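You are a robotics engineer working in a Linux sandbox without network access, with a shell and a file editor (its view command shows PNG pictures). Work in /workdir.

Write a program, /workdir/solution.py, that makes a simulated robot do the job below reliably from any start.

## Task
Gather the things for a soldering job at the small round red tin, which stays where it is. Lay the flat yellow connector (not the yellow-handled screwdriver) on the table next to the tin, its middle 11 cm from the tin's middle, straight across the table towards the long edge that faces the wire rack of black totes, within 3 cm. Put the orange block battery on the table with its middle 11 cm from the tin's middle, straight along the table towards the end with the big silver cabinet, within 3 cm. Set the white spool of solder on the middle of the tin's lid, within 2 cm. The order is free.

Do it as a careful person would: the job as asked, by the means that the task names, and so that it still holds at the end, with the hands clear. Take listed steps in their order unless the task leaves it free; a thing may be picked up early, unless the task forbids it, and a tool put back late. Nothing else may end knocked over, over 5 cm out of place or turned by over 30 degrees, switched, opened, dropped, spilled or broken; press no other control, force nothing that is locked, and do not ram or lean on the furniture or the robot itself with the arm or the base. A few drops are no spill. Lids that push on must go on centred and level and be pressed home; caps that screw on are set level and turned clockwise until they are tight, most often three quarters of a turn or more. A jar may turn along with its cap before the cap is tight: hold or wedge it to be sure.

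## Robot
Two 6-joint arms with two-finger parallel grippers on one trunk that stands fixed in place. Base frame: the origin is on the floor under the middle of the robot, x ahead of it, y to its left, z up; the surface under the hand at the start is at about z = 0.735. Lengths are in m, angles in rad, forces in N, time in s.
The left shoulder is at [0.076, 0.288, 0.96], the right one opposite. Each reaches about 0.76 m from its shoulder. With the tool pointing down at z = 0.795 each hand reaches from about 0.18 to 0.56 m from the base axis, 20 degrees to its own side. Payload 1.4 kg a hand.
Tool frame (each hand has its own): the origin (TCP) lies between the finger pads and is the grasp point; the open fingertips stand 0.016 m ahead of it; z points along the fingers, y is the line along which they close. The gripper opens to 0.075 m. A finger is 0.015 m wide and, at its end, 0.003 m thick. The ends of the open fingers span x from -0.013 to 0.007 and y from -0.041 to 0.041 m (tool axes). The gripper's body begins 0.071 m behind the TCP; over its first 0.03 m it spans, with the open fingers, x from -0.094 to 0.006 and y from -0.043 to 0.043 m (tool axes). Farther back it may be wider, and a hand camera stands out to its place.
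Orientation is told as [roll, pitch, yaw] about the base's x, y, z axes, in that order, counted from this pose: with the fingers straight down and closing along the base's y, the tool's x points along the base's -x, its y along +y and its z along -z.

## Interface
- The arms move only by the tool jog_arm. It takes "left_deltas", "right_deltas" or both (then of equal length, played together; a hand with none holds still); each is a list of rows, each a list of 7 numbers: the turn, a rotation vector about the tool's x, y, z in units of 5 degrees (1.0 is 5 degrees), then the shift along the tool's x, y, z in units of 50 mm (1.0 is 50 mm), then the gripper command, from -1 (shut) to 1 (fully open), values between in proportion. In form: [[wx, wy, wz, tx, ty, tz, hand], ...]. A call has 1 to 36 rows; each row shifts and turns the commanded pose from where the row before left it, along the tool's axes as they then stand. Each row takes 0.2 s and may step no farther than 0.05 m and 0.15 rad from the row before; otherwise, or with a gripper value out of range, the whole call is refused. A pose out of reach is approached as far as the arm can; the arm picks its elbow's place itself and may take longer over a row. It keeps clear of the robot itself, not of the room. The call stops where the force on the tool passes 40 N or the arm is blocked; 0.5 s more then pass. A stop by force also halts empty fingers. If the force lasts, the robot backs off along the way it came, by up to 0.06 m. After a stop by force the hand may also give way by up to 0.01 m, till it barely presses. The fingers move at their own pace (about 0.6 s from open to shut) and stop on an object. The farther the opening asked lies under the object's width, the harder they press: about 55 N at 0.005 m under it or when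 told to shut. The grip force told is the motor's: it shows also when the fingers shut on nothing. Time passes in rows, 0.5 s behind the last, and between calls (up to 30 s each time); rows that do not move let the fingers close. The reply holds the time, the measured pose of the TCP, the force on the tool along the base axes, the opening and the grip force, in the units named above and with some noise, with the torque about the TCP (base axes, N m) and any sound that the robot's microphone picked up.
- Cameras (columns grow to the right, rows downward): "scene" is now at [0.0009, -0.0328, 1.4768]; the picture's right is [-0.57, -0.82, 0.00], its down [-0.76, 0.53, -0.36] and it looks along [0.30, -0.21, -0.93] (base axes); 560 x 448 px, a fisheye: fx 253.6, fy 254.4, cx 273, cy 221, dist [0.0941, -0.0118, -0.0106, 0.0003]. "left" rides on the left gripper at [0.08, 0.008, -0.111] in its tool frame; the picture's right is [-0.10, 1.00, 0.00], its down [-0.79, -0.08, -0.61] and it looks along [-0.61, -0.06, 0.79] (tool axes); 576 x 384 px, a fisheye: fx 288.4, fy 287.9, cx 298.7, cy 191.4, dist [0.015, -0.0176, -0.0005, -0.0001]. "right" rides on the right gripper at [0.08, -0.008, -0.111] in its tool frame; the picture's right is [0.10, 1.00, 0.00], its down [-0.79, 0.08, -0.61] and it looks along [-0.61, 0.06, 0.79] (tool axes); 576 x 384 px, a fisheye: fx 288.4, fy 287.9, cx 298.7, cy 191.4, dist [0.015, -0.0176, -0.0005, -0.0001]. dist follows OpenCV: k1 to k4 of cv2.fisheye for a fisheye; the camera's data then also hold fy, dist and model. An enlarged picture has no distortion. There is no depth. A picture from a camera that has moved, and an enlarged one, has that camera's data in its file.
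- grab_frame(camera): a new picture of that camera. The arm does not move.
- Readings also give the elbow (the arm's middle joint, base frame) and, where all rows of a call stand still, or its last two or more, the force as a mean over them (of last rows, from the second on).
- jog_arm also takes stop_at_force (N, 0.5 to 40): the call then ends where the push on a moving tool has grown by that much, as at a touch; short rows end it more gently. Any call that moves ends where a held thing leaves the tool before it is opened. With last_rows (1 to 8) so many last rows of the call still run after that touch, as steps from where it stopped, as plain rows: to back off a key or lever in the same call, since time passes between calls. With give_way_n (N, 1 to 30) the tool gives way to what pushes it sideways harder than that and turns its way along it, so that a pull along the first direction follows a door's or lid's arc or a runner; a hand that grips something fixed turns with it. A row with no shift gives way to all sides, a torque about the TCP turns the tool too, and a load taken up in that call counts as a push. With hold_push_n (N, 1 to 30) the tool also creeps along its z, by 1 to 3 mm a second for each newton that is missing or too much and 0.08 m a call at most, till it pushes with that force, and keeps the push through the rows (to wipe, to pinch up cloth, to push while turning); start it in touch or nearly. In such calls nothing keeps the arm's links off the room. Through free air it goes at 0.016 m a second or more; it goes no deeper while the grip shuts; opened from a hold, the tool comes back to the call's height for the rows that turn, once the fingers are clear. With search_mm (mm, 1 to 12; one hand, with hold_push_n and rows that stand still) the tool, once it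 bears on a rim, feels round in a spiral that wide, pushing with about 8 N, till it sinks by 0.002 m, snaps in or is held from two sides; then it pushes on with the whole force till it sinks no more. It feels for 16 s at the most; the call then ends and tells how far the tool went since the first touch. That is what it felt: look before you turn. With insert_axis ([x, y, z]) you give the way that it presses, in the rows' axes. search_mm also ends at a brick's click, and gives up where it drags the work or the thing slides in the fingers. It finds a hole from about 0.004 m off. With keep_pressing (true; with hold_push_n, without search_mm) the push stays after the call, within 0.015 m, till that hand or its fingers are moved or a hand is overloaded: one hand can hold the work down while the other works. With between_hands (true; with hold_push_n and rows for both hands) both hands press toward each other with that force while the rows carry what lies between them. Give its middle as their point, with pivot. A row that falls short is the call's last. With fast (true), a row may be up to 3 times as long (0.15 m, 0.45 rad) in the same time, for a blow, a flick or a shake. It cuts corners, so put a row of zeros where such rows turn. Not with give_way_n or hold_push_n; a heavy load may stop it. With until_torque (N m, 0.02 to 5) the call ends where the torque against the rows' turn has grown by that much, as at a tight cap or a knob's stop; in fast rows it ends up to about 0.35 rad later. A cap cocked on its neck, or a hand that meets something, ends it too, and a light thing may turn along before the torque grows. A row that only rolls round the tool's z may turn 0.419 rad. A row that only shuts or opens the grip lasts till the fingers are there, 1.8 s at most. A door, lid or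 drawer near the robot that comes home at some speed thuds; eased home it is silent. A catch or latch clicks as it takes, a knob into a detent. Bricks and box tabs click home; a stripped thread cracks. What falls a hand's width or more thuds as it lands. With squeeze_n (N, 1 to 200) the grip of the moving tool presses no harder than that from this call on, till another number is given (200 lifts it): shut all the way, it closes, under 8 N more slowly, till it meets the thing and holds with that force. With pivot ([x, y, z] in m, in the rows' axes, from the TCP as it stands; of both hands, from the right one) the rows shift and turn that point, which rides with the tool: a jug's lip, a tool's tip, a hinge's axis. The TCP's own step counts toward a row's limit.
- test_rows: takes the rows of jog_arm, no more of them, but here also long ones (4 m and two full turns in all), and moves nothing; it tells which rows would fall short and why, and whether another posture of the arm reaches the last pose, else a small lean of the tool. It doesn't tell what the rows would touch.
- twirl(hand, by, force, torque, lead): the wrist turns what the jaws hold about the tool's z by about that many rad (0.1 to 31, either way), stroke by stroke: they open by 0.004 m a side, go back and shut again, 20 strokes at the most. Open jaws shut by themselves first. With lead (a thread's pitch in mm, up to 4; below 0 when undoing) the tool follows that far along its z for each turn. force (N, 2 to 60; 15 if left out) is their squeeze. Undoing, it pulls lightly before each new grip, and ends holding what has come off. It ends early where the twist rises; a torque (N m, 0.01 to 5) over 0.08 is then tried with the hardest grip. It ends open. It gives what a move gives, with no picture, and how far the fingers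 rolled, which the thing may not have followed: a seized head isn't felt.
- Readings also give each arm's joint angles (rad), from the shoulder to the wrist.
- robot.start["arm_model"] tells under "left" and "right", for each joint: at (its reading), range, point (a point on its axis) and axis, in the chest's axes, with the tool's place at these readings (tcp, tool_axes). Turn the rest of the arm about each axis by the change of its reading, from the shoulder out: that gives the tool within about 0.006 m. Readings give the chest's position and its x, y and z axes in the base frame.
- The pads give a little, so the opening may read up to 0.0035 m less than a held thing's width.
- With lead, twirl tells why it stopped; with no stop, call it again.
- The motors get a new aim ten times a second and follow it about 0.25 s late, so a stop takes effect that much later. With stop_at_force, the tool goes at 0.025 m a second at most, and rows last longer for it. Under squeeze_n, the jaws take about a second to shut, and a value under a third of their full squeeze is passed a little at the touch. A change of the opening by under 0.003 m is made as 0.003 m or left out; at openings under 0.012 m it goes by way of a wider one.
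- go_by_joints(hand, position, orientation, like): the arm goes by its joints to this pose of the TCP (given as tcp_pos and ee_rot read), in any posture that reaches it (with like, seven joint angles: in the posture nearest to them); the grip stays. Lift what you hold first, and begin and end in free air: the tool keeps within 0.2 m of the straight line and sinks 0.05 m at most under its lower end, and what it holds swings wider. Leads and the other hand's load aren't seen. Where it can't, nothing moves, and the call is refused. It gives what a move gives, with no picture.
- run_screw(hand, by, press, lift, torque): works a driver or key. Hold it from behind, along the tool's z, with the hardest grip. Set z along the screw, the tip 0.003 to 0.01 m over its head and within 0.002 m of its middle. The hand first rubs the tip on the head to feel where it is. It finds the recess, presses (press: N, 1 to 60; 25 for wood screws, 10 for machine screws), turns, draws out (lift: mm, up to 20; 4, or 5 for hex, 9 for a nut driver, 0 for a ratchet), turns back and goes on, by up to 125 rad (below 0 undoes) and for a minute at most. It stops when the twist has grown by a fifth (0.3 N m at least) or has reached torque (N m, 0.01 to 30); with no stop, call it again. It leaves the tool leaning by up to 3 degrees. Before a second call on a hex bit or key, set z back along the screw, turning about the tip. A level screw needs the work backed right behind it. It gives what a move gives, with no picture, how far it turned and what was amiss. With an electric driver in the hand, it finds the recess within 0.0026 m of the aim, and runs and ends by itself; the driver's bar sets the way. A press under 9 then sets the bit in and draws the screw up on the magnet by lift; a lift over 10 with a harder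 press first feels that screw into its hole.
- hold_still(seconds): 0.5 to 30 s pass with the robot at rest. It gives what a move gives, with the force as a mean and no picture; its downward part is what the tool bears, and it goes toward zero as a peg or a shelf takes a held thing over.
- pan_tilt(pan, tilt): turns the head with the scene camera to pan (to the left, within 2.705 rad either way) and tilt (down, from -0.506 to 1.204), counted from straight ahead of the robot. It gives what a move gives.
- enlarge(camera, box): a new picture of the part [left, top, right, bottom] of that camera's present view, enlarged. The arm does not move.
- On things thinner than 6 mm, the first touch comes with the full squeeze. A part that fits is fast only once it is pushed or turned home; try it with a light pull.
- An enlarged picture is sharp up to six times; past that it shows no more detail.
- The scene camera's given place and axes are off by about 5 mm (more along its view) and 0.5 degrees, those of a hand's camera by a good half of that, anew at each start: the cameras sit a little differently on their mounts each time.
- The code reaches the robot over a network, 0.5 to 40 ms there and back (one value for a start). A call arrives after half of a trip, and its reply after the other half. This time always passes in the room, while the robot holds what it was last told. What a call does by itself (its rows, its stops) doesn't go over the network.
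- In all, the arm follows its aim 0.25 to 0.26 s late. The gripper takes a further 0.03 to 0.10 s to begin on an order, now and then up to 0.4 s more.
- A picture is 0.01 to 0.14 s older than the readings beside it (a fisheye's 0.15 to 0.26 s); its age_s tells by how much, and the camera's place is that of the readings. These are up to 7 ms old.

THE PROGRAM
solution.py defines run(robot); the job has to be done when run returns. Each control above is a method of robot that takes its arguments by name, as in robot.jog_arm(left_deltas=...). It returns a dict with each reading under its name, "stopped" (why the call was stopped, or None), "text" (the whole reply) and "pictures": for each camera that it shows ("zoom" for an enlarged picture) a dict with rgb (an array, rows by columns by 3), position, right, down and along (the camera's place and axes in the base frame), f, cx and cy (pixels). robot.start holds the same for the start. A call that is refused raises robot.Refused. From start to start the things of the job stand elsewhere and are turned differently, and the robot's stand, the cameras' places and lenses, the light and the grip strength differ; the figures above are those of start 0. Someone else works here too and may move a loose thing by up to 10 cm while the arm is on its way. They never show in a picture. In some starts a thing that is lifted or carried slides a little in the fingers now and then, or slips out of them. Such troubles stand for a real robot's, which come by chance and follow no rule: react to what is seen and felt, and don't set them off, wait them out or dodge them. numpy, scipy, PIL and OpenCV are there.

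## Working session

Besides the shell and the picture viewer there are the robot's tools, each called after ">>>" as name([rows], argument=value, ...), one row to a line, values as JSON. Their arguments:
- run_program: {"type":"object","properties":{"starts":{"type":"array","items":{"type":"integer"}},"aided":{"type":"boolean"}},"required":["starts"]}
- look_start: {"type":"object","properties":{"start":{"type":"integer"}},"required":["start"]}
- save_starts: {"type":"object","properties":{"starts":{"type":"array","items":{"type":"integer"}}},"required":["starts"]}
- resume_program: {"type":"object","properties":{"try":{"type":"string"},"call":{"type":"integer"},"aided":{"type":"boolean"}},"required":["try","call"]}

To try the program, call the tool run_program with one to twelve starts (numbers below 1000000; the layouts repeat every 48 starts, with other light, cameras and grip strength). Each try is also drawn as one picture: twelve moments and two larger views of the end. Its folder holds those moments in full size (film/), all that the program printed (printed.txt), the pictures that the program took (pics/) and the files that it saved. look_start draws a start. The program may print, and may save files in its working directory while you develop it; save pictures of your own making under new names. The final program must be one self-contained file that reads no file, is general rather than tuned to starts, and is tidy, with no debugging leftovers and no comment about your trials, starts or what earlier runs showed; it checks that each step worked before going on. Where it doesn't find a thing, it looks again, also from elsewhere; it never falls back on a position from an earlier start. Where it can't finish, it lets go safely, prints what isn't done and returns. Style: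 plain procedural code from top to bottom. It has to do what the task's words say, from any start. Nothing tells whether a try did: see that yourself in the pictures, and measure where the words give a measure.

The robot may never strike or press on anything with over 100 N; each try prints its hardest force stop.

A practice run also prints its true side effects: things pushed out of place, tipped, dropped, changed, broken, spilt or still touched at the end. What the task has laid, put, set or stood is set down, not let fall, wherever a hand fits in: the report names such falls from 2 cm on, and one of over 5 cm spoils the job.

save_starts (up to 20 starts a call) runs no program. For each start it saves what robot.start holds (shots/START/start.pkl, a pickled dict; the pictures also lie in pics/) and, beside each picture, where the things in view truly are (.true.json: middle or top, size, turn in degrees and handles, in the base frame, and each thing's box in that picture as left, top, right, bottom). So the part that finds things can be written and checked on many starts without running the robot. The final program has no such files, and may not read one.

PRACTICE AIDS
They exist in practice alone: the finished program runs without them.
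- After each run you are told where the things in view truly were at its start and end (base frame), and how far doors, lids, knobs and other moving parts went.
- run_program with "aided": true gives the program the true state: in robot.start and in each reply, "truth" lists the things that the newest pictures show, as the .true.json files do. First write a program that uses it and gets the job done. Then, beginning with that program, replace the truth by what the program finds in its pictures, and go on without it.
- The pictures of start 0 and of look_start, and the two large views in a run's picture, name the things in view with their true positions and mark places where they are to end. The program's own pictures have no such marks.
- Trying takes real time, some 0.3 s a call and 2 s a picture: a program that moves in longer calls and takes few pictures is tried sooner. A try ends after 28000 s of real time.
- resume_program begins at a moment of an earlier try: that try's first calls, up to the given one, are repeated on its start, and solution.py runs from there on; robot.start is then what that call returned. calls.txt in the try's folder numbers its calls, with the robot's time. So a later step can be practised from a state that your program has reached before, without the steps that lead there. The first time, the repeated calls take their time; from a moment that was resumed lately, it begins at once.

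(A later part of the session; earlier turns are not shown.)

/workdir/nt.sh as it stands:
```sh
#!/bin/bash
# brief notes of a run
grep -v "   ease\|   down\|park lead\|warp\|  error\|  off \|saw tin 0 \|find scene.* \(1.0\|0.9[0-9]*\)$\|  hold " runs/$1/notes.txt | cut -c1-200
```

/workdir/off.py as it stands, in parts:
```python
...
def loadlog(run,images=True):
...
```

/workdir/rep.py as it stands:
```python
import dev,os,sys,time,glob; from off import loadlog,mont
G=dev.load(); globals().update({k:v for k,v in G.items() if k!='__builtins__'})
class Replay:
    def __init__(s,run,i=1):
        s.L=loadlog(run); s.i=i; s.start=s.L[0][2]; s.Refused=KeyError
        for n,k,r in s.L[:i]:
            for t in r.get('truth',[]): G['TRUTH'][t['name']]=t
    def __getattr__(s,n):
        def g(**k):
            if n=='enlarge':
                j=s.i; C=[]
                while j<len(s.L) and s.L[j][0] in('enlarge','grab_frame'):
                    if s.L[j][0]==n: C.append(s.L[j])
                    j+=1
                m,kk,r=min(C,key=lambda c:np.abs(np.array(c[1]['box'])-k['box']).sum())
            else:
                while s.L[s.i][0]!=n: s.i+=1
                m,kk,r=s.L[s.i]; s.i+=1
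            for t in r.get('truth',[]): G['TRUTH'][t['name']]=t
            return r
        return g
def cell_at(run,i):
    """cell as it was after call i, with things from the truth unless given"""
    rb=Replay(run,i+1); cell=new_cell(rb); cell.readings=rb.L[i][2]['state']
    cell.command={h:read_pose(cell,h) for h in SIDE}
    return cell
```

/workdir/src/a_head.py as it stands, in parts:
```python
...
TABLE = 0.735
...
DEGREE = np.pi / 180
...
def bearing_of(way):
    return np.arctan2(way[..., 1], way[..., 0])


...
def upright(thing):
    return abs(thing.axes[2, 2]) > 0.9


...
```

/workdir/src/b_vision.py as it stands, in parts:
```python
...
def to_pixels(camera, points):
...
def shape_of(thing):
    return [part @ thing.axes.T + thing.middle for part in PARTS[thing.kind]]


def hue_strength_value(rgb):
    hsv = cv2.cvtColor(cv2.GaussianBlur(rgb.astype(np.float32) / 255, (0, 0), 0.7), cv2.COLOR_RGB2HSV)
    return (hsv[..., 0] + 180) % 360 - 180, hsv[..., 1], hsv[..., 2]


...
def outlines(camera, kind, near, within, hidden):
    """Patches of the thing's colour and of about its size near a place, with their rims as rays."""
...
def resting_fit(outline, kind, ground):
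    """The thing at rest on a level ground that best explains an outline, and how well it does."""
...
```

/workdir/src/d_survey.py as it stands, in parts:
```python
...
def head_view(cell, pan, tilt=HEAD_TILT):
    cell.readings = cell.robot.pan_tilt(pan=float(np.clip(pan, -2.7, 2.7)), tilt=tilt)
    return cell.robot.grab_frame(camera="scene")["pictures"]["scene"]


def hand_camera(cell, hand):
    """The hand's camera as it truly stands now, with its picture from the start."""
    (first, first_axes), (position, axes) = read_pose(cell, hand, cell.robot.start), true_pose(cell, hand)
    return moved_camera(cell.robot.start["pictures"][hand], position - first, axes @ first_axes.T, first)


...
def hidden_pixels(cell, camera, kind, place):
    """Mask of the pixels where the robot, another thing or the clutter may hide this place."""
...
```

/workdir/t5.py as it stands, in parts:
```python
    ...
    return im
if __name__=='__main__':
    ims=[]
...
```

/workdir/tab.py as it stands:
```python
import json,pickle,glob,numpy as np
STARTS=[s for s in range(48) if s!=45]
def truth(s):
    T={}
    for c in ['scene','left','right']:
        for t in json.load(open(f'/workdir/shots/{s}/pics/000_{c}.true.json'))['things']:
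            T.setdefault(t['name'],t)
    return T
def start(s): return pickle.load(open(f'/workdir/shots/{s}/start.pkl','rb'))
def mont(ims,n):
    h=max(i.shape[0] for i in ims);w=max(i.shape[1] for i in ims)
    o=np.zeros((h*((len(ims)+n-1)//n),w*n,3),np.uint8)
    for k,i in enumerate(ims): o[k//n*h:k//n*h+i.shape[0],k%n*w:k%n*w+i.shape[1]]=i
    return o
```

```bash
cd /workdir && cat dev.py; head -c 1500 shots/1/pics/000_scene.true.json; python -c "
import tab
T=tab.truth(1)
for k,t in T.items(): print(k,t.get('centre'),t.get('size'),t.get('yaw'))
"
```

```text
import glob
def load():
    g={}
    for f in sorted(glob.glob('/workdir/src/[a-z]_*.py')): exec(compile(open(f).read(),f,'exec'),g)
    return g
{"time_s": 0.0, "things": [{"name": "thermocouple connector", "centre": [0.747, 0.046, 0.746], "size": [0.026, 0.083, 0.022], "yaw": -104.0, "tilt": 0, "foot_top_z": [0.735, 0.757], "box": [231, 186, 241, 203]}, {"name": "work table", "top": [0.59, -0.15, 0.735], "size": [2.1, 0.45], "yaw": -90.0, "box": [-1, 168, 582, 358]}, {"name": "block battery", "centre": [0.418, 0.155, 0.759], "size": [0.026, 0.017, 0.048], "yaw": -173.0, "tilt": 0, "foot_top_z": [0.735, 0.783]}, {"name": "solder spool", "centre": [0.244, -0.012, 0.75], "size": [0.058, 0.058, 0.031], "yaw": 142.0, "tilt": 0, "foot_top_z": [0.735, 0.766], "box": [254, 305, 274, 327]}, {"name": "flux tin lid", "centre": [0.41, -0.05, 0.788], "size": [0.055, 0.054, 0.012], "yaw": -90.0, "tilt": 0, "foot_top_z": [0.782, 0.794], "box": [261, 254, 279, 267]}, {"name": "rubber grommet", "centre": [0.379, 0.325, 0.738], "size": [0.022, 0.022, 0.006], "yaw": -90.0, "tilt": 0, "foot_top_z": [0.735, 0.741]}, {"name": "flux tin", "centre": [0.41, -0.05, 0.763], "size": [0.05, 0.05, 0.056], "yaw": -90.0, "tilt": 0, "foot_top_z":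 [0.735, 0.791]}, {"name": "splice connector", "centre": [0.325, 0.37, 0.74], "size": [0.018, 0.012, 0.011], "yaw": -70.0, "tilt": 0, "foot_top_z": [0.735, 0.746]}, {"name": "data plug", "centre": [0.526, 0.285, 0.739], "size": [0.014, 0.038, 0.008], "yaw": -90.0, "tilt": 0, "foot_top_z": [0.735, 0.743]}, {"name": "usb cable", "centre": [0.461, 0.375, 0.737], "corners": [[0.655, 0.177, 0.738], [0.412, 0.627,thermocouple connector [0.747, 0.046, 0.746] [0.026, 0.083, 0.022] -104.0
work table None [2.1, 0.45] -90.0
block battery [0.418, 0.155, 0.759] [0.026, 0.017, 0.048] -173.0
solder spool [0.244, -0.012, 0.75] [0.058, 0.058, 0.031] 142.0
flux tin lid [0.41, -0.05, 0.788] [0.055, 0.054, 0.012] -90.0
rubber grommet [0.379, 0.325, 0.738] [0.022, 0.022, 0.006] -90.0
flux tin [0.41, -0.05, 0.763] [0.05, 0.05, 0.056] -90.0
splice connector [0.325, 0.37, 0.74] [0.018, 0.012, 0.011] -70.0
data plug [0.526, 0.285, 0.739] [0.014, 0.038, 0.008] -90.0
usb cable [0.461, 0.375, 0.737] None None
power adapter [0.606, 0.102, 0.749] [0.078, 0.042, 0.028] 60.0
blower rotor [0.225, 0.492, 1.144] None None
laptop lid [0.408, 0.517, 0.871] None None
stepper motor [0.63, -0.005, 0.764] [0.035, 0.035, 0.058] -80.0
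usb plug [0.658, 0.16, 0.738] [0.034, 0.014, 0.007] -80.0
motor connector [0.525, -0.264, 0.745] [0.062, 0.052, 0.02] -90.0
```

```bash
cd /workdir && head -12 runs/012_start18/calls.txt | cut -c1-200; python - <<'E'
import tab,numpy as np
np.set_printoptions(precision=3,suppress=True,linewidth=200)
for s in tab.STARTS:
    st=tab.start(s); T=tab.truth(s)
    tin=np.array(T['flux tin lid']['centre'])
    print(s,np.array(st['left_tcp_pos']),np.array(st['right_tcp_pos']),tin[:2],T['flux tin lid']['yaw'], [ (k,t.get('centre')) for k,t in T.items() if 'stand' in k or 'blower' in k or 'laptop' in k][:3])
E
```

```text
1 1.8 s jog_arm
2 3.0 s jog_arm
3 10.7 s jog_arm
4 11.4 s jog_arm
5 12.2 s go_by_joints
6 12.9 s jog_arm
7 14.5 s jog_arm
8 15.2 s go_by_joints
9 17.8 s jog_arm
10 24.9 s jog_arm
11 25.7 s go_by_joints
12 26.9 s pan_tilt
0 [0.323 0.081 0.94 ] [ 0.341 -0.198  0.939] [ 0.41 -0.1 ] -90.0 [('laptop lid', [0.408, 0.467, 0.871]), ('blower rotor', [0.225, 0.442, 1.144])]
1 [0.302 0.141 0.969] [ 0.254 -0.092  1.014] [ 0.41 -0.05] -90.0 [('blower rotor', [0.225, 0.492, 1.144]), ('laptop lid', [0.408, 0.517, 0.871])]
2 [0.354 0.176 0.94 ] [ 0.259 -0.087  1.009] [0.41 0.  ] -90.0 [('laptop lid', [0.408, 0.567, 0.871]), ('blower rotor', [0.225, 0.542, 1.144])]
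3 [0.356 0.167 0.94 ] [ 0.313 -0.113  0.962] [0.41 0.  ] -90.0 [('laptop lid', [0.408, 0.567, 0.871])]
4 [0.321 0.098 0.94 ] [ 0.327 -0.219  0.939] [ 0.41 -0.1 ] -90.0 [('laptop lid', [0.408, 0.467, 0.871]), ('blower rotor', [0.225, 0.442, 1.144])]
5 [0.186 0.628 0.941] [0.271 0.023 0.94 ] [0.361 0.219] -45.0 [('laptop lid', [-0.042, 0.618, 0.871]), ('laptop', [0.074, 0.722, 0.744]), ('blower rotor', [-0.153, 0.472, 1.144])]
6 [0.326 0.08  0.94 ] [ 0.393 -0.279  0.944] [ 0.41 -0.1 ] -90.0 [('laptop lid', [0.408, 0.467, 0.871])]
7 [0.16  0.548 0.99 ] [0.272 0.005 0.94 ] [0.325 0.255] -45.0 [('laptop lid', [-0.077, 0.654, 0.871]), ('laptop', [0.038, 0.758, 0.744]), ('blower rotor', [-0.189, 0.507, 1.144])]
8 [0.158 0.547 0.968] [0.271 0.024 0.94 ] [0.396 0.255] -45.0 [('laptop lid', [-0.006, 0.654, 0.871]), ('laptop', [0.109, 0.758, 0.744]), ('blower rotor', [-0.118, 0.507, 1.144])]
9 [0.16  0.543 0.98 ] [0.271 0.033 0.94 ] [0.361 0.219] -45.0 [('laptop lid', [-0.042, 0.618, 0.871]), ('laptop', [0.074, 0.722, 0.744]), ('blower rotor', [-0.153, 0.472, 1.144])]
10 [0.308 0.132 0.977] [ 0.357 -0.168  0.94 ] [ 0.41 -0.05] -90.0 [('blower rotor', [0.225, 0.492, 1.144]), ('laptop lid', [0.408, 0.517, 0.871])]
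11 [0.186 0.631 0.941] [0.271 0.02  0.965] [0.325 0.325] -45.0 [('laptop lid', [-0.077, 0.724, 0.871]), ('laptop', [0.038, 0.828, 0.744])]
12 [0.32  0.092 0.94 ] [ 0.345 -0.186  0.939] [ 0.41 -0.05] -90.0 [('laptop lid', [0.408, 0.517, 0.871])]
13 [0.196 0.52  1.016] [ 0.271 -0.035  0.94 ] [0.537 0.184] -45.0 [('laptop lid', [0.135, 0.583, 0.871]), ('blower rotor', [0.023, 0.436, 1.144]), ('blower stand', [-0.037, 0.443, 0.948])]
14 [0.324 0.074 0.941] [ 0.336 -0.206  0.939] [ 0.41 -0.05] -90.0 []
15 [0.259 0.085 0.997] [ 0.297 -0.152  0.991] [ 0.41 -0.05] -90.0 []
16 [0.159 0.546 0.992] [0.269 0.039 0.961] [0.361 0.219] -45.0 [('laptop lid', [-0.042, 0.618, 0.871]), ('laptop', [0.074, 0.722, 0.744]), ('blower rotor', [-0.154, 0.472, 1.144])]
17 [0.27  0.045 0.94 ] [ 0.391 -0.29   0.939] [ 0.41 -0.1 ] -90.0 []
18 [0.259 0.467 1.008] [ 0.362 -0.157  0.94 ] [0.41 0.  ] -90.0 [('laptop lid', [0.408, 0.567, 0.871]), ('blower stand', [0.187, 0.589, 0.948]), ('blower lead', [0.097, 0.667, 1.007])]
19 [0.157 0.538 0.991] [0.272 0.019 0.939] [0.396 0.255] -45.0 [('laptop lid', [-0.006, 0.654, 0.871]), ('blower rotor', [-0.118, 0.507, 1.144]), ('laptop', [0.109, 0.758, 0.744])]
20 [0.329 0.067 0.94 ] [ 0.32  -0.231  0.999] [ 0.41 -0.1 ] -90.0 [('laptop lid', [0.408, 0.467, 0.871]), ('blower rotor', [0.225, 0.442, 1.144])]
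21 [0.37  0.136 0.94 ] [ 0.281 -0.18   0.997] [ 0.41 -0.05] -90.0 [('laptop lid', [0.408, 0.517, 0.871]), ('blower rotor', [0.225, 0.492, 1.144])]
22 [0.273 0.023 0.94 ] [ 0.283 -0.175  1.023] [ 0.41 -0.1 ] -90.0 []
23 [0.307 0.471 0.94 ] [0.27  0.033 0.94 ] [0.396 0.255] -45.0 [('laptop lid', [-0.006, 0.654, 0.871]), ('laptop', [0.109, 0.758, 0.744])]
24 [0.268 0.394 0.939] [0.271 0.023 0.94 ] [0.361 0.219] -45.0 [('laptop lid', [-0.042, 0.618, 0.871]), ('laptop', [0.074, 0.722, 0.744])]
25 [0.159 0.546 0.969] [0.269 0.04  0.94 ] [0.325 0.255] -45.0 [('laptop lid', [-0.077, 0.654, 0.871]), ('laptop', [0.038, 0.758, 0.744]), ('blower rotor', [-0.189, 0.507, 1.144])]
26 [0.187 0.629 0.942] [0.268 0.05  0.94 ] [0.396 0.255] -45.0 [('laptop lid', [-0.006, 0.654, 0.871]), ('laptop', [0.109, 0.758, 0.744]), ('blower rotor', [-0.118, 0.507, 1.144])]
27 [0.258 0.085 1.008] [ 0.326 -0.223  0.939] [ 0.41 -0.05] -90.0 [('blower rotor', [0.225, 0.492, 1.144])]
28 [0.321 0.097 0.94 ] [ 0.285 -0.172  1.01 ] [ 0.41 -0.1 ] -90.0 [('laptop lid', [0.408, 0.467, 0.871]), ('blower rotor', [0.225, 0.442, 1.144])]
29 [0.309 0.13  0.988] [ 0.379 -0.217  0.939] [ 0.41 -0.05] -90.0 [('laptop lid', [0.408, 0.517, 0.871])]
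30 [0.187 0.627 0.96 ] [0.27  0.045 0.94 ] [0.361 0.29 ] -45.0 [('laptop lid', [-0.042, 0.689, 0.871]), ('laptop', [0.074, 0.793, 0.744]), ('blower rotor', [-0.153, 0.542, 1.144])]
31 [0.186 0.631 0.94 ] [0.27  0.008 0.94 ] [0.325 0.255] -45.0 [('laptop lid', [-0.077, 0.654, 0.871]), ('laptop', [0.038, 0.758, 0.744])]
32 [0.285 0.422 0.969] [ 0.29  -0.164  0.982] [ 0.41 -0.1 ] -90.0 [('laptop lid', [0.408, 0.467, 0.871]), ('blower rotor', [0.225, 0.442, 1.144]), ('blower stand', [0.187, 0.489, 0.948])]
33 [0.293 0.162 1.006] [ 0.262 -0.08   0.997] [0.59 0.05] 90.0 []
34 [0.187 0.626 0.939] [0.274 0.002 0.939] [0.325 0.255] -45.0 [('laptop lid', [-0.077, 0.654, 0.871]), ('laptop', [0.038, 0.758, 0.744])]
35 [0.322 0.083 0.94 ] [ 0.374 -0.243  0.943] [ 0.41 -0.05] -90.0 []
36 [0.372 0.137 0.94 ] [ 0.364 -0.207  0.939] [0.64 0.  ] 90.0 []
37 [0.187 0.627 0.96 ] [0.27  0.039 0.94 ] [0.361 0.219] -45.0 [('laptop lid', [-0.042, 0.618, 0.871]), ('laptop', [0.074, 0.722, 0.744]), ('blower rotor', [-0.153, 0.472, 1.144])]
38 [0.158 0.55  1.004] [0.269 0.028 0.94 ] [0.325 0.325] -45.0 [('laptop lid', [-0.077, 0.724, 0.871]), ('blower rotor', [-0.189, 0.578, 1.144]), ('laptop', [0.038, 0.828, 0.744])]
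39 [0.159 0.545 0.994] [0.27  0.038 0.939] [0.361 0.29 ] -45.0 [('laptop lid', [-0.042, 0.689, 0.871]), ('laptop', [0.074, 0.793, 0.744]), ('blower stand', [-0.214, 0.549, 0.948])]
40 [0.322 0.088 0.941] [ 0.346 -0.283  0.992] [ 0.41 -0.1 ] -90.0 [('laptop lid', [0.408, 0.467, 0.871]), ('blower rotor', [0.225, 0.442, 1.144])]
41 [0.158 0.538 0.975] [0.269 0.035 0.94 ] [0.361 0.219] -45.0 [('laptop lid', [-0.042, 0.618, 0.871]), ('laptop', [0.074, 0.722, 0.744]), ('blower rotor', [-0.153, 0.472, 1.144])]
42 [0.357 0.171 0.94 ] [ 0.294 -0.155  1.021] [ 0.41 -0.05] -90.0 [('laptop lid', [0.408, 0.517, 0.871]), ('blower stand', [0.187, 0.539, 0.948])]
43 [0.266 0.455 0.981] [ 0.31  -0.126  0.976] [0.41 0.  ] -90.0 [('laptop lid', [0.408, 0.567, 0.871]), ('blower stand', [0.187, 0.589, 0.948]), ('blower lead', [0.097, 0.667, 1.007])]
44 [0.299 0.449 0.939] [0.271 0.015 0.971] [0.361 0.219] -45.0 [('laptop lid', [-0.042, 0.618, 0.871]), ('laptop', [0.074, 0.722, 0.744])]
46 [0.267 0.454 1.007] [ 0.29  -0.166  1.021] [0.41 0.  ] -90.0 [('blower rotor', [0.225, 0.542, 1.144]), ('laptop lid', [0.408, 0.567, 0.871]), ('blower stand', [0.187, 0.589, 0.948])]
47 [0.344 0.191 0.964] [ 0.314 -0.114  0.939] [0.41 0.  ] -90.0 [('laptop lid', [0.408, 0.567, 0.871]), ('blower rotor', [0.225, 0.542, 1.144])]
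```

View /workdir/runs/012_start18/film.png

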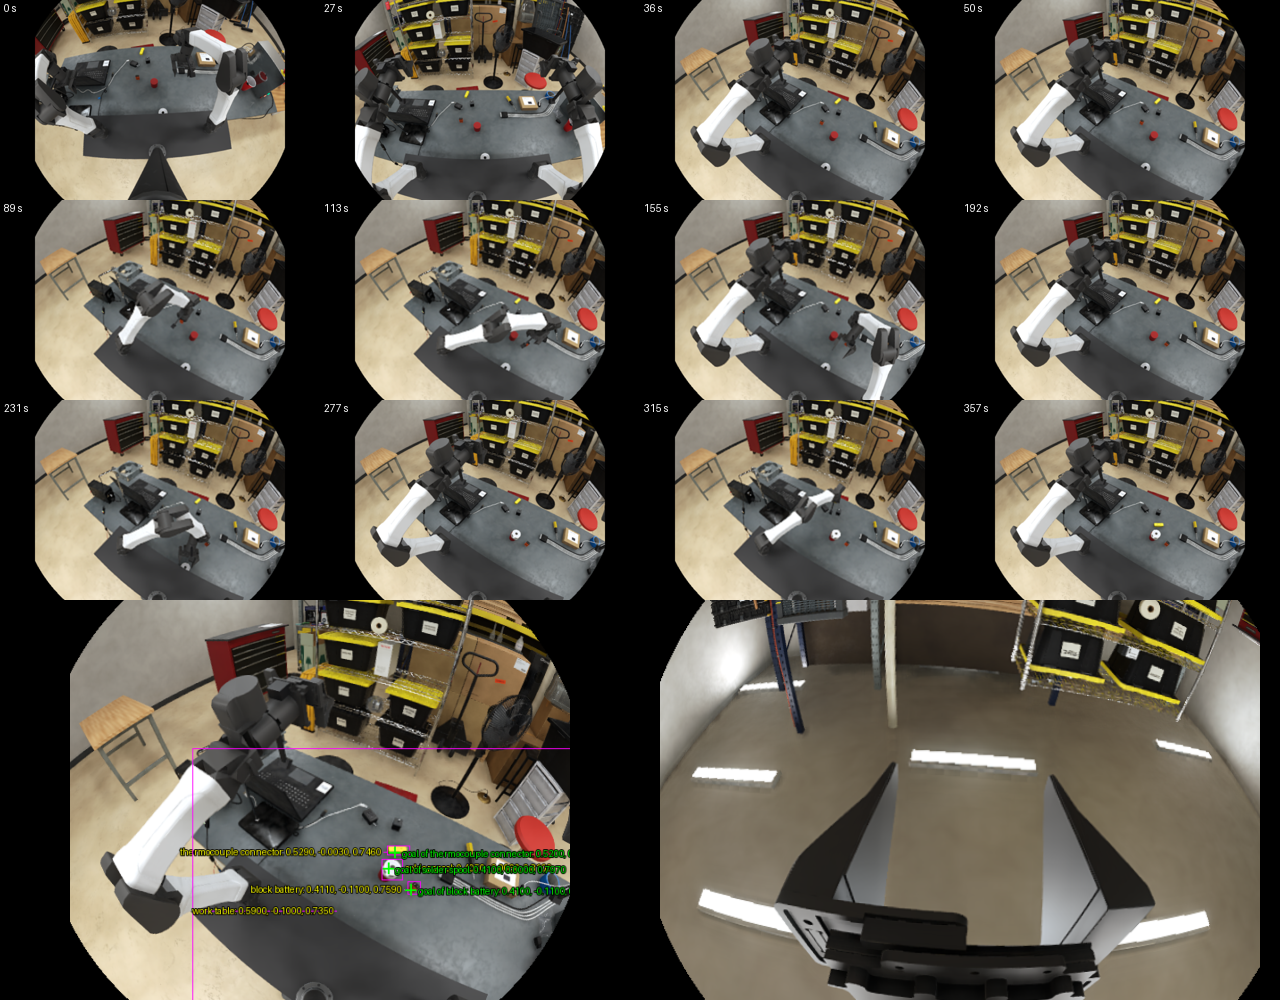

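```bash
cd /workdir && python - <<'E'
import tab,numpy as np,json,glob,cv2
np.set_printoptions(precision=3,suppress=True,linewidth=200)
seen={}
for s in tab.STARTS:
    T=tab.truth(s)
    for k,t in T.items():
        if 'blower' in k or 'laptop' in k or 'fan' in k or 'stand' in k:
            if T['flux tin lid']['yaw']==-90 and k not in seen:
                seen[k]=1; print(s,T['flux tin lid']['centre'],{a:b for a,b in t.items() if a!='box'})
for s in (18,32,43,46,13,5,7,23,24,44):
    st=tab.start(s); print(s,np.array(st['left_tcp_pos']),np.array(st['left_ee_rot']),np.array(st['left_joint angles']),st['left_elbow'])
ims=[cv2.imread(f'shots/{s}/pics/000_{c}.png') for s,c in ((18,'scene'),(18,'left'),(13,'scene'),(13,'left'))]
cv2.imwrite('pics/a.jpg',tab.mont(ims,2))
E
```

```text
0 [0.41, -0.1, 0.788] {'name': 'laptop lid', 'centre': [0.408, 0.467, 0.871], 'handles': [[0.373, 0.468, 0.984]], 'moves': 'turns', 'axis': [-0.05, -1.0, 0.0], 'pivot': [0.444, 0.465, 0.758], 'now': 107.0, 'shut_open': [0.0, 135.0]}
0 [0.41, -0.1, 0.788] {'name': 'blower rotor', 'centre': [0.225, 0.442, 1.144], 'moves': 'turns', 'axis': [0.0, 0.0, 1.0], 'pivot': [0.225, 0.442, 1.128], 'now': 0.0, 'shut_open': [0.0, 360.0]}
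18 [0.41, 0.0, 0.788] {'name': 'blower stand', 'centre': [0.187, 0.589, 0.948], 'size': [0.222, 0.194, 0.427], 'yaw': -90.0, 'tilt': 0, 'foot_top_z': [0.735, 1.162]}
18 [0.41, 0.0, 0.788] {'name': 'blower lead', 'centre': [0.097, 0.667, 1.007], 'corners': [[0.097, 0.667, 0.891], [0.097, 0.667, 0.891], [0.097, 0.667, 1.112], [0.097, 0.667, 1.001]], 'top_z': 1.123}
18 [0.259 0.467 1.008] [0.011 0.002 0.002] [-0.597  0.086  0.     1.625  1.426  1.581 -0.595] [0.0951, 0.3238, 1.2229]
32 [0.285 0.422 0.969] [-0.007  0.007  0.002] [-0.428  0.099  0.     1.766  1.285  1.567 -0.426] [0.1019, 0.319, 1.223]
43 [0.266 0.455 0.981] [-0.005  0.002  0.004] [-0.559  0.089  0.     1.728  1.33   1.567 -0.555] [0.0971, 0.3229, 1.2229]
46 [0.267 0.454 1.007] [0.007 0.009 0.005] [-0.545  0.094  0.     1.621  1.429  1.581 -0.539] [0.0982, 0.323, 1.223]
13 [0.196 0.52  1.016] [ 0.002 -0.003  0.001] [-0.888  0.051  0.     1.63   1.456  1.569 -0.887] [0.0811, 0.326, 1.2239]
5 [0.186 0.628 0.941] [0.012 0.009 0.   ] [-1.087  0.375  0.     1.534  1.223  1.585 -1.087] [0.114, 0.4031, 1.2061]
7 [0.16  0.548 0.99 ] [ 0.    -0.003  0.001] [-1.047  0.052  0.     1.731  1.356  1.567 -1.045] [0.0772, 0.329, 1.2239]
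23 [0.307 0.471 0.94 ] [ 0.009 -0.002  0.005] [-0.531  0.255  0.     1.696  1.185  1.578 -0.525] [0.135, 0.344, 1.2148]
24 [0.268 0.394 0.939] [0.009 0.    0.   ] [-0.351  0.     0.     1.988  1.15   1.58  -0.351] [0.0789, 0.307, 1.2239]
44 [0.299 0.449 0.939] [ 0.012 -0.003  0.005] [-0.48   0.187  0.     1.782  1.166  1.58  -0.475] [0.1208, 0.3322, 1.2191]
```

View /workdir/pics/a.jpg

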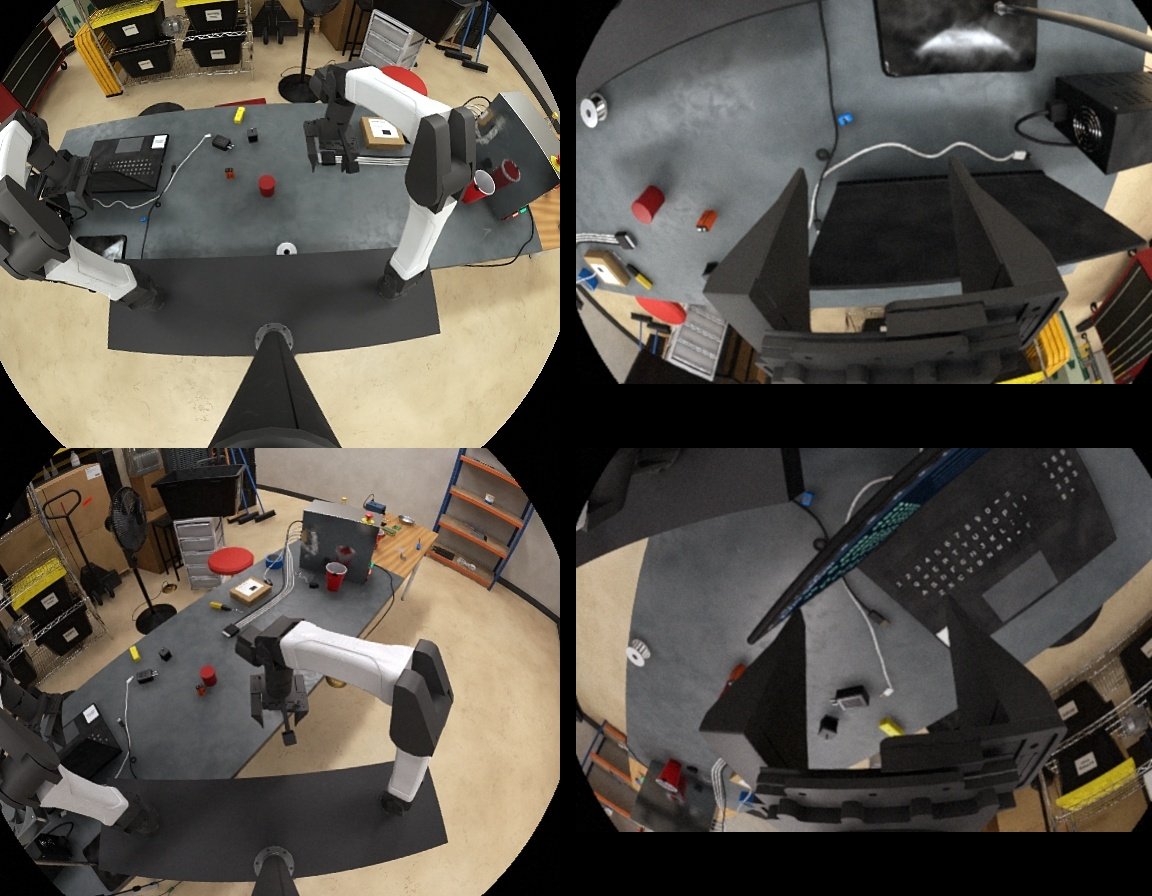

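```bash
cd /workdir && cat > hv.py <<'E'
# head close-ups that contain a true thing: python hv.py kind run:first-last ...
from rep import *
import tab,sys
def closeups(run,kind,a,b):
    L=loadlog(run); c=None
    for i,(n,k,r) in enumerate(L[:b+1]):
        for t in r.get('truth',[]):
            if t['name']==G['NAME'][kind]: c=np.array(t['centre']); G['TRUTH'][t['name']]=t
        if i>=a and n=='enlarge' and c is not None:
            p=r['pictures']['zoom']; px=to_pixels(p,c); w=p['rgb'].shape[0]
            if np.abs(px-w/2).max()<0.25*w: yield i,cell_at(run,i),p,c,k
if __name__=='__main__':
  kind=sys.argv[1]; ims=[]
  for a in sys.argv[2:]:
    run,rg=a.split(':'); a,b=map(int,rg.split('-'))
    for i,cell,p,c,k in closeups('runs/'+run,kind,a,b):
        hid=hidden_pixels(cell,p,kind,c); im=p['rgb'].copy(); im[hid]=im[hid]*.8+np.array([0,0,50]); txt=''
        for ol in outlines(p,kind,c,.05,hid):
            sc,th=resting_fit(ol,kind,TABLE)
            if th: 
                h,s,v=hue_strength_value(p['rgb']); txt+=' %.2f'%sc
                print(run,i,k['box'],round(sc,2),(th.middle-c)[:2]*1000,round(bearing_of(th.axes[:,0])/DEGREE),upright(th),'hue %.1f sat %.2f'%(np.median(h[ol.patch]),np.median(s[ol.patch])))
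                for part in shape_of(th): cv2.polylines(im,[cv2.convexHull(to_pixels(p,part).round().astype(np.int32))],True,(255,0,255),1)
                for q in to_pixels(p,p['position']+ol.rim): cv2.circle(im,tuple(map(int,q.round())),1,(0,255,0),-1)
        q=to_pixels(p,c).round().astype(int).clip(110,len(im)-110); im=cv2.resize(im[q[1]-110:q[1]+110,q[0]-110:q[0]+110],(300,300),interpolation=cv2.INTER_CUBIC)
        cv2.putText(im,f'{run[-7:]} {i}{txt}',(3,15),0,.5,(255,255,0),1); ims.append(im)
  cv2.imwrite('pics/a.jpg',mont(ims,4)[...,::-1])
E
python hv.py connector 012_start1:19-37 012_start6:19-40; cp pics/a.jpg pics/b.jpg; python hv.py battery 012_start30:19-40; python - <<'E'
import cv2,numpy as np
a,b=cv2.imread('/workdir/pics/a.jpg'),cv2.imread('/workdir/pics/b.jpg'); cv2.imwrite('/workdir/pics/a.jpg',np.vstack([b,a]))
E
./nt.sh 012_start7 | head -40
```

```text
012_start1 26 [306, 181, 398, 273] 0.42 [-14.2  -8.1] -14 True hue 57.0 sat 0.65
012_start1 31 [69, 221, 161, 313] 0.33 [-8.1  6.9] -15 True hue 56.4 sat 0.72
012_start1 34 [366, 209, 458, 301] 0.42 [-11.3 -11. ] -14 True hue 57.0 sat 0.63
012_start6 28 [306, 183, 398, 275] 0.87 [ 5.2 -6.4] -14 True hue 55.6 sat 0.65
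012_start6 37 [261, 176, 383, 297] 0.87 [ 5.4 -6. ] -14 True hue 55.7 sat 0.65
012_start30 22 [102, 290, 194, 382] 0.56 [ 4.9 10.3] 118 True hue 12.5 sat 0.76
012_start30 32 [193, 240, 285, 332] 0.98 [ 1.1 11.5] 117 True hue 11.8 sat 0.70
[18] rack 45.0 [np.int64(5660), np.int64(0)]
[39] plan connector left cost 0.8 (place 0.1) [481.6 566.4 757. ] head 31 tilt 12 bank 0 pad [0. 0. 5.] open 54 gaps [84.9 82.7 90.2] spare 43 -> [400.6 320.2 757. ] head 30 tilt 12 bank 0
[42]   saw connector 1.0 [-2.2 -7.2 -0.3 -2.4  0.8  0.8  0.6  2.  -7.7]
[42] plan connector left cost 1.0 (place 0.1) [481.8 569.  757. ] head 23 tilt 12 bank 0 pad [0. 0. 5.] open 54 gaps [85.4 80.5 90.2] spare 44 -> [400.2 321.1 757. ] head 20 tilt 12 bank 0
[46]   saw connector 1.0 [ 0.7 -3.9  0.5 -0.2  0.1 -0.1 -0.   1.1  0.1]
[57]   saw connector 0.89 [ 0.4 -3.2 -0.3  0.2 -0.1 -0.  -0.1  0.8  0. ]
[61]   grip 0.025 60.5
[64]   held at [480.9 566.5 765.4] yaw 23  err [ -6.1 -12.5] trueyaw -59.0 dz -1.6 tilt 10 truetilt 2
[64]   placing 0.1 [398.6 323.5 760.1] head 20 tilt 20 bank 0
[68]   held at [403.1 322.8 837.3] yaw 20  err [ -2.9 -18.2] trueyaw -63.0 dz -0.7 tilt 7 truetilt 7
[68]   placing 0.09 [400.  324.3 757.4] head 20 tilt 12 bank 1
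[85]   touch [-0.8 -0.1 -1.2]
[108] plan battery left cost 1.1 (place 0.1) [237.6 288.1 767.8] head -79 tilt 3 bank 0 pad [0. 0. 2.] open 47 gaps [ 33.3  20.2 103.4] spare 340 -> [404.4 171.7 767.8] head -80 tilt 3 bank 0
[111]   saw battery 1.0 [ 1.1 -0.2  3.9  0.8  0.4  0.9  0.2  0.1 -6.5]
[112]   saw tin 0.78 [ 2.7 12.2  1.9  0.4 -0.1  1.6  0.   0.   0. ]
[112]   both 0.78 [ 1.4  6.8  2.8  0.9  0.4  4.3  1.1  7.5 -3.4]
[112] plan battery left cost 1.4 (place 0.2) [239.1 294.9 768.2] head -82 tilt -3 bank 0 pad [0. 0. 2.] open 47 gaps [36.4 17.  99.2] spare 340 -> [404.5 171.  768.2] head -80 tilt -3 bank 0
[116]   saw battery 0.99 [ 1.1  1.1  1.5  0.3 -0.3 -0.1 -0.6 -0.4  0.7]
[117]   saw tin 1.0 [ 1.8  0.4 -0.3  0.3 -0.7  0.2  0.   0.   0. ]
[117]   both 1.0 [ 2.3  0.6  0.1  0.4 -0.5 -0.1  0.7 -0.3  0.1]
[121]   saw battery 1.0 [-0.1 -0.3  1.1 -0.2 -0.2  0.   0.   0.  -0. ]
[122]   grip 0.016 59.6
[125]   held at [231.4 293.  796.2] yaw 95  err [ 4.4 -2. ] trueyaw -79.0 dz 1.2 tilt 0 truetilt 1
[125]   placing 0.18 [408.5 170.1 769. ] head -78 tilt -3 bank -1
[129]   held at [405.3 168.9 848.5] yaw 100  err [ 4.3 -3.1] trueyaw -74.0 dz -0.5 tilt 0 truetilt 1
[129]   placing 0.14 [408.1 170.7 769.1] head -79 tilt -3 bank -0
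[144]   touch [-0.4 -0.3 -0.1]
[167] plan spool left cost 1.5 (place 0.0) [272.7  46.4 766.2] head -20 tilt -12 bank 0 pad [0. 0. 8.] open 75 gaps [43.1 24.1 81.1] spare 121 -> [325.1 245.9 825.2] head -20 tilt -12 bank 0
[170]   saw spool 1.0 [ 3.7  0.  -0.3  0.7 -1.4 -0.1 -0.9  0.2  0.3]
[171]   saw tin 0.99 [-12.8  -3.5  -0.5   3.4  -2.1   3.4   0.    0.    0. ]
[171]   both 0.99 [-1.1 -5.2 -0.2  3.4 -2.   6.6 -5.3 -2.2 -0.2]
[171] plan spool left cost 1.6 (place 0.2) [267.4  44.2 763.2] head -20 tilt -12 bank 0 pad [0. 0. 5.] open 75 gaps [37.1 23.  78.1] spare 125 -> [325.1 245.9 822.2] head -20 tilt -12 bank 0
[176]   saw spool 0 False
[177]   saw tin 1.0 [ 0.3  2.6 -1.2  0.7  0.   0.   0.   0.   0. ]
[177] SETBACK the spool is not where it was
[197] find scene spool None 0.62
[215] find scene spool None 0.62
[230] find scene spool None 0.62
[246] find left spool None 0.62
[262] find left spool None 0.62
```

View /workdir/pics/a.jpg

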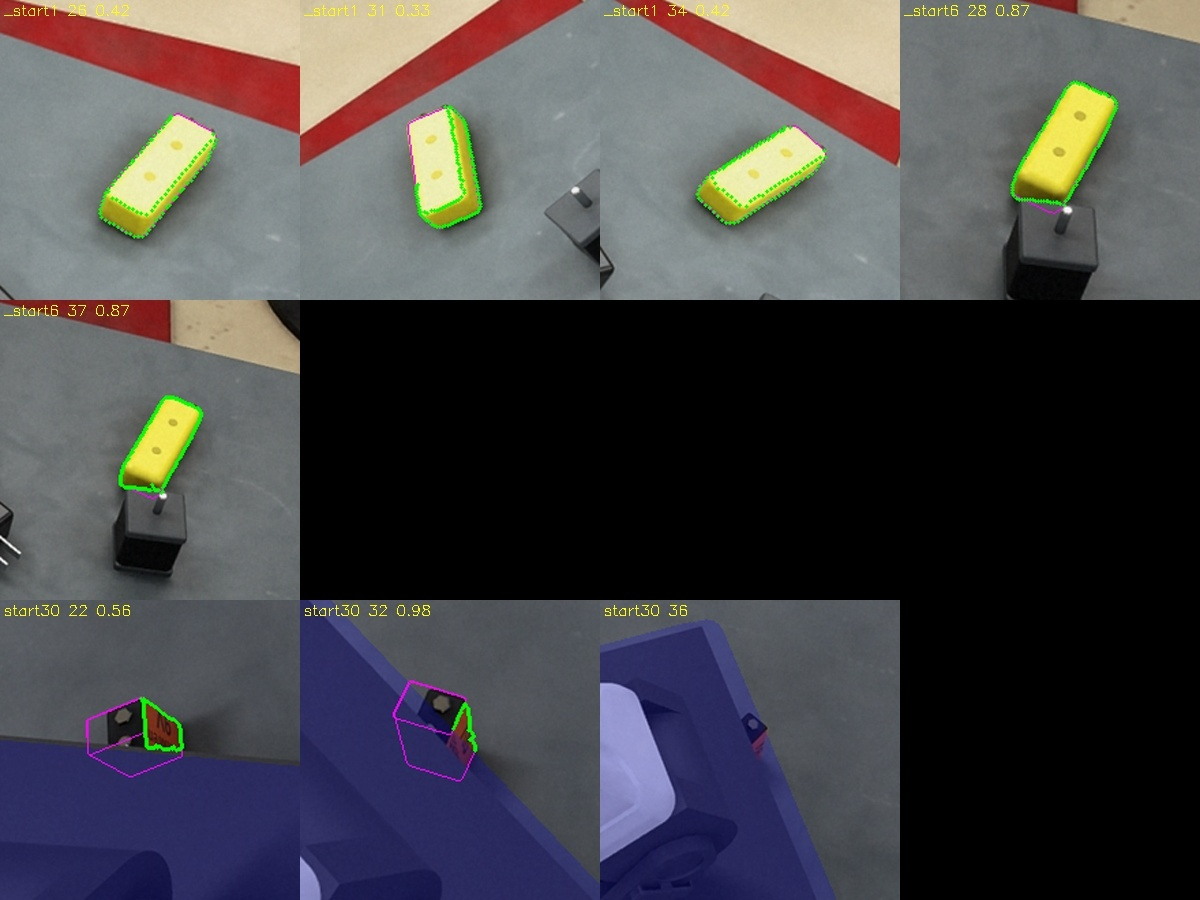

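```bash
cd /workdir && python hv.py spool 012_start7:180-300; ./nt.sh 012_start4 | grep -v "plan spool\|plan battery" | cut -c1-190 | sed -n 1,200p | grep -n -i "connector\|STOP\|SETB" | head -50
```

```text
012_start7 191 [209, 303, 301, 395] 0.14 [32.4 -6.8] -175 False hue -25.1 sat 0.02
012_start7 191 [209, 303, 301, 395] 0.18 [26.5 -6.6] -178 False hue -27.4 sat 0.03
012_start7 191 [209, 303, 301, 395] 0.17 [26.5 -6.3] -179 False hue -26.5 sat 0.03
012_start7 191 [209, 303, 301, 395] 0.17 [26.6 -6.6] -179 False hue -25.9 sat 0.03
012_start7 202 [135, 322, 227, 414] 0.19 [ 30.5 -10.3] 12 False hue -36.6 sat 0.02
012_start7 202 [135, 322, 227, 414] 0.11 [ 30.5 -11.4] 10 False hue -36.6 sat 0.02
012_start7 202 [135, 322, 227, 414] 0.11 [ 30.5 -11.5] 10 False hue -36.1 sat 0.02
012_start7 202 [135, 322, 227, 414] 0.1 [ 30.5 -11.4] 10 False hue -35.3 sat 0.02
012_start7 211 [147, 343, 239, 435] 0.18 [30.6 -9.9] 13 False hue -35.9 sat 0.02
012_start7 211 [147, 343, 239, 435] 0.14 [ 30.5 -11.1] 11 False hue -36.1 sat 0.02
012_start7 211 [147, 343, 239, 435] 0.13 [ 30.6 -11.4] 10 False hue -35.2 sat 0.02
012_start7 211 [147, 343, 239, 435] 0.14 [ 30.6 -11.3] 11 False hue -34.5 sat 0.02
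012_start7 229 [274, 312, 366, 404] 0.13 [35.8 -0.5] -2 False hue -37.2 sat 0.02
012_start7 229 [274, 312, 366, 404] 0.12 [32.5  0.5] -180 False hue -37.2 sat 0.02
012_start7 229 [274, 312, 366, 404] 0.14 [32.4  1.3] -180 False hue -36.3 sat 0.02
012_start7 229 [274, 312, 366, 404] 0.14 [32.5  0.4] -180 False hue -35.2 sat 0.02
012_start7 292 [240, 81, 403, 244] 0.1 [ 2.2 -2. ] 6 False hue -149.5 sat 0.04
012_start7 292 [240, 81, 403, 244] 0.16 [-1.9  1.6] -1 False hue -140.6 sat 0.04
012_start7 292 [240, 81, 403, 244] 0.42 [-4.8  5. ] 0 True hue -135.9 sat 0.04
012_start7 292 [240, 81, 403, 244] 0.47 [-4.7  4.9] -2 True hue -131.0 sat 0.04
2:[37] plan connector right cost 8.4 (place 0.8) [683.4 -31.7 755.7] head 11 tilt 48 bank 0 pad [-22.2   0.    8. ] open 54 gaps [ 7.7  9.3 23.8] spare 3 -> [ 498.6 -122.7  755.7] head 64 tilt
17:[105] plan connector right cost 8.5 (place 0.9) [683.3 -32.  755.7] head 11 tilt 48 bank 0 pad [-22.2  -0.    8. ] open 54 gaps [ 7.6  9.3 23.8] spare 3 -> [ 502.7 -125.9  755.7] head 74 til
32:[172] plan connector right cost 9.0 (place 1.5) [683.5 -31.7 755.7] head 11 tilt 48 bank 0 pad [-22.2   0.    8. ] open 54 gaps [11.6  9.7 23.8] spare 3 -> [ 502.7 -125.9  755.7] head 74 til
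33:[175]   saw connector 0.81 [-9.   3.5  8.4 -0.1 -0.4  1.2  2.4 -0.6 -2.4]
34:[175] plan connector right cost 13.3 (place 1.1) [680.8 -29.8 755.7] head 8 tilt 48 bank 10 pad [-27.8  -0.    8. ] open 54 gaps [ 8.1  6.1 20.1] spare 4 -> [ 500.  -129.7  760.6] head 74 ti
35:[178]   saw connector 0.5 [-1.4  0.1 -0.4 -0.3 -0.4  0.   0.4  0.2  0.1]
36:[182]   saw connector 0 False
37:[182] SETBACK the connector is not where it was
38:[203] plan connector right cost 10.7 (place 1.6) [683.3 -31.8 755.7] head 11 tilt 48 bank 0 pad [-22.2  -0.    8. ] open 54 gaps [ 7.6  9.3 23.8] spare 3 -> [ 502.7 -125.9  755.7] head 74 ti
39:[206]   saw connector 0.8 [-9.1  6.1  8.8 -0.8 -0.3  0.9  2.4 -0.7 -1.4]
40:[206] plan connector right cost 13.5 (place 1.1) [685.9 -32.1 755.7] head 9 tilt 48 bank 10 pad [-22.2   0.    8. ] open 54 gaps [ 6.2 10.3 20.1] spare 2 -> [ 503.5 -125.4  760.3] head 74 ti
41:[209]   saw connector 0.76 [-0.6 -0.1  0.5 -0.1 -0.  -0.1  0.3  0.2  1.1]
42:[213]   saw connector 0 False
43:[213] SETBACK the connector is not where it was
44:[234] plan connector right cost 10.1 (place 1.6) [683.4 -31.7 755.7] head 11 tilt 48 bank 0 pad [-22.2  -0.    8. ] open 54 gaps [13.2 10.6 23.8] spare 3 -> [ 502.7 -125.9  755.7] head 74 ti
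45:[237]   saw connector 0.7 [-7.2  3.6  6.8 -0.1 -0.6  1.3  1.9 -0.3 -2.2]
46:[237] plan connector right cost 13.8 (place 1.1) [680.2 -29.7 755.7] head 9 tilt 48 bank 10 pad [-27.8  -0.    8. ] open 54 gaps [11.1  5.8 20.1] spare 5 -> [ 500.  -129.7  760.6] head 74 ti
47:[240]   saw connector 0.45 [-2.2  0.   0.1 -0.2 -0.5  0.1  0.5 -0.   0.2]
48:[240] SETBACK the connector is not where it was
49:[261] plan connector right cost 11.7 (place 1.4) [683.3 -31.7 755.7] head 11 tilt 48 bank 0 pad [-22.2   0.    8. ] open 54 gaps [ 9.   9.2 23.8] spare 3 -> [ 502.7 -125.9  755.7] head 74 ti
50:[264]   saw connector 0.91 [-8.3  4.3  7.1 -0.3 -0.7  0.9  2.1 -0.6 -2.4]
51:[264] plan connector right cost 15.2 (place 1.1) [680.3 -29.9 755.7] head 8 tilt 48 bank 10 pad [-27.8  -0.    8. ] open 54 gaps [ 8.6  5.2 20.1] spare 5 -> [ 500.  -129.7  760.6] head 74 ti
52:[267]   saw connector 0.54 [-2.  -0.1  0.9 -0.3 -0.1  0.1  0.6  0.  -0.2]
53:[271]   saw connector 0 False
54:[271] SETBACK the connector is not where it was
55:[292] plan connector left cost 9.9 (place 1.0) [683.3 -28.4 754.9] head -13 tilt 54 bank -10 pad [-22.2  -0.    8. ] open 54 gaps [20.7  3.4  4.2] spare 2 -> [504.8 -75.5 759.4] head -60 til
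56:[295]   saw connector 1.0 [  0.8   0.6 -11.2   2.8   1.1   0.1   0.    0.5   0.3]
57:[295] plan connector left cost 8.2 (place 0.9) [677.8 -27.8 755.3] head -5 tilt 51 bank -10 pad [-27.8   0.    8. ] open 54 gaps [21.7  4.3 12.5] spare 4 -> [506.8 -68.6 760.3] head -62 tilt
58:[300]   saw connector 1.0 [ 1.   4.1  0.5  0.   0.3  0.5 -0.2 -0.9  0.2]
59:[303] STOP left None [-8.1  3.8  3. ] [ -6.4   9.1 -24.3]
60:[304] SETBACK the left hand did not follow
61:[325] plan connector right cost 11.6 (place 1.5) [683.4 -31.7 755.7] head 11 tilt 48 bank 0 pad [-22.2   0.    8. ] open 54 gaps [12.1 10.5 23.8] spare 3 -> [ 507.3 -127.6  760.4] head 84 ti
62:[328]   saw connector 0.78 [-9.5  4.7  7.7 -0.3 -0.7  1.1  2.5 -0.2 -2.2]
63:[328] plan connector right cost 17.8 (place 1.7) [680.7 -29.3 755.3] head 9 tilt 51 bank 0 pad [-27.8  -0.    8. ] open 54 gaps [ 8.3  5.1 16.1] spare 4 -> [ 499.3 -129.5  760.3] head 74 til
64:[332]   saw connector 0.92 [-0.9  0.7 -2.8 -0.1  0.3  0.1  0.2 -0.2  0.1]
65:[339]   saw connector 0 False
```

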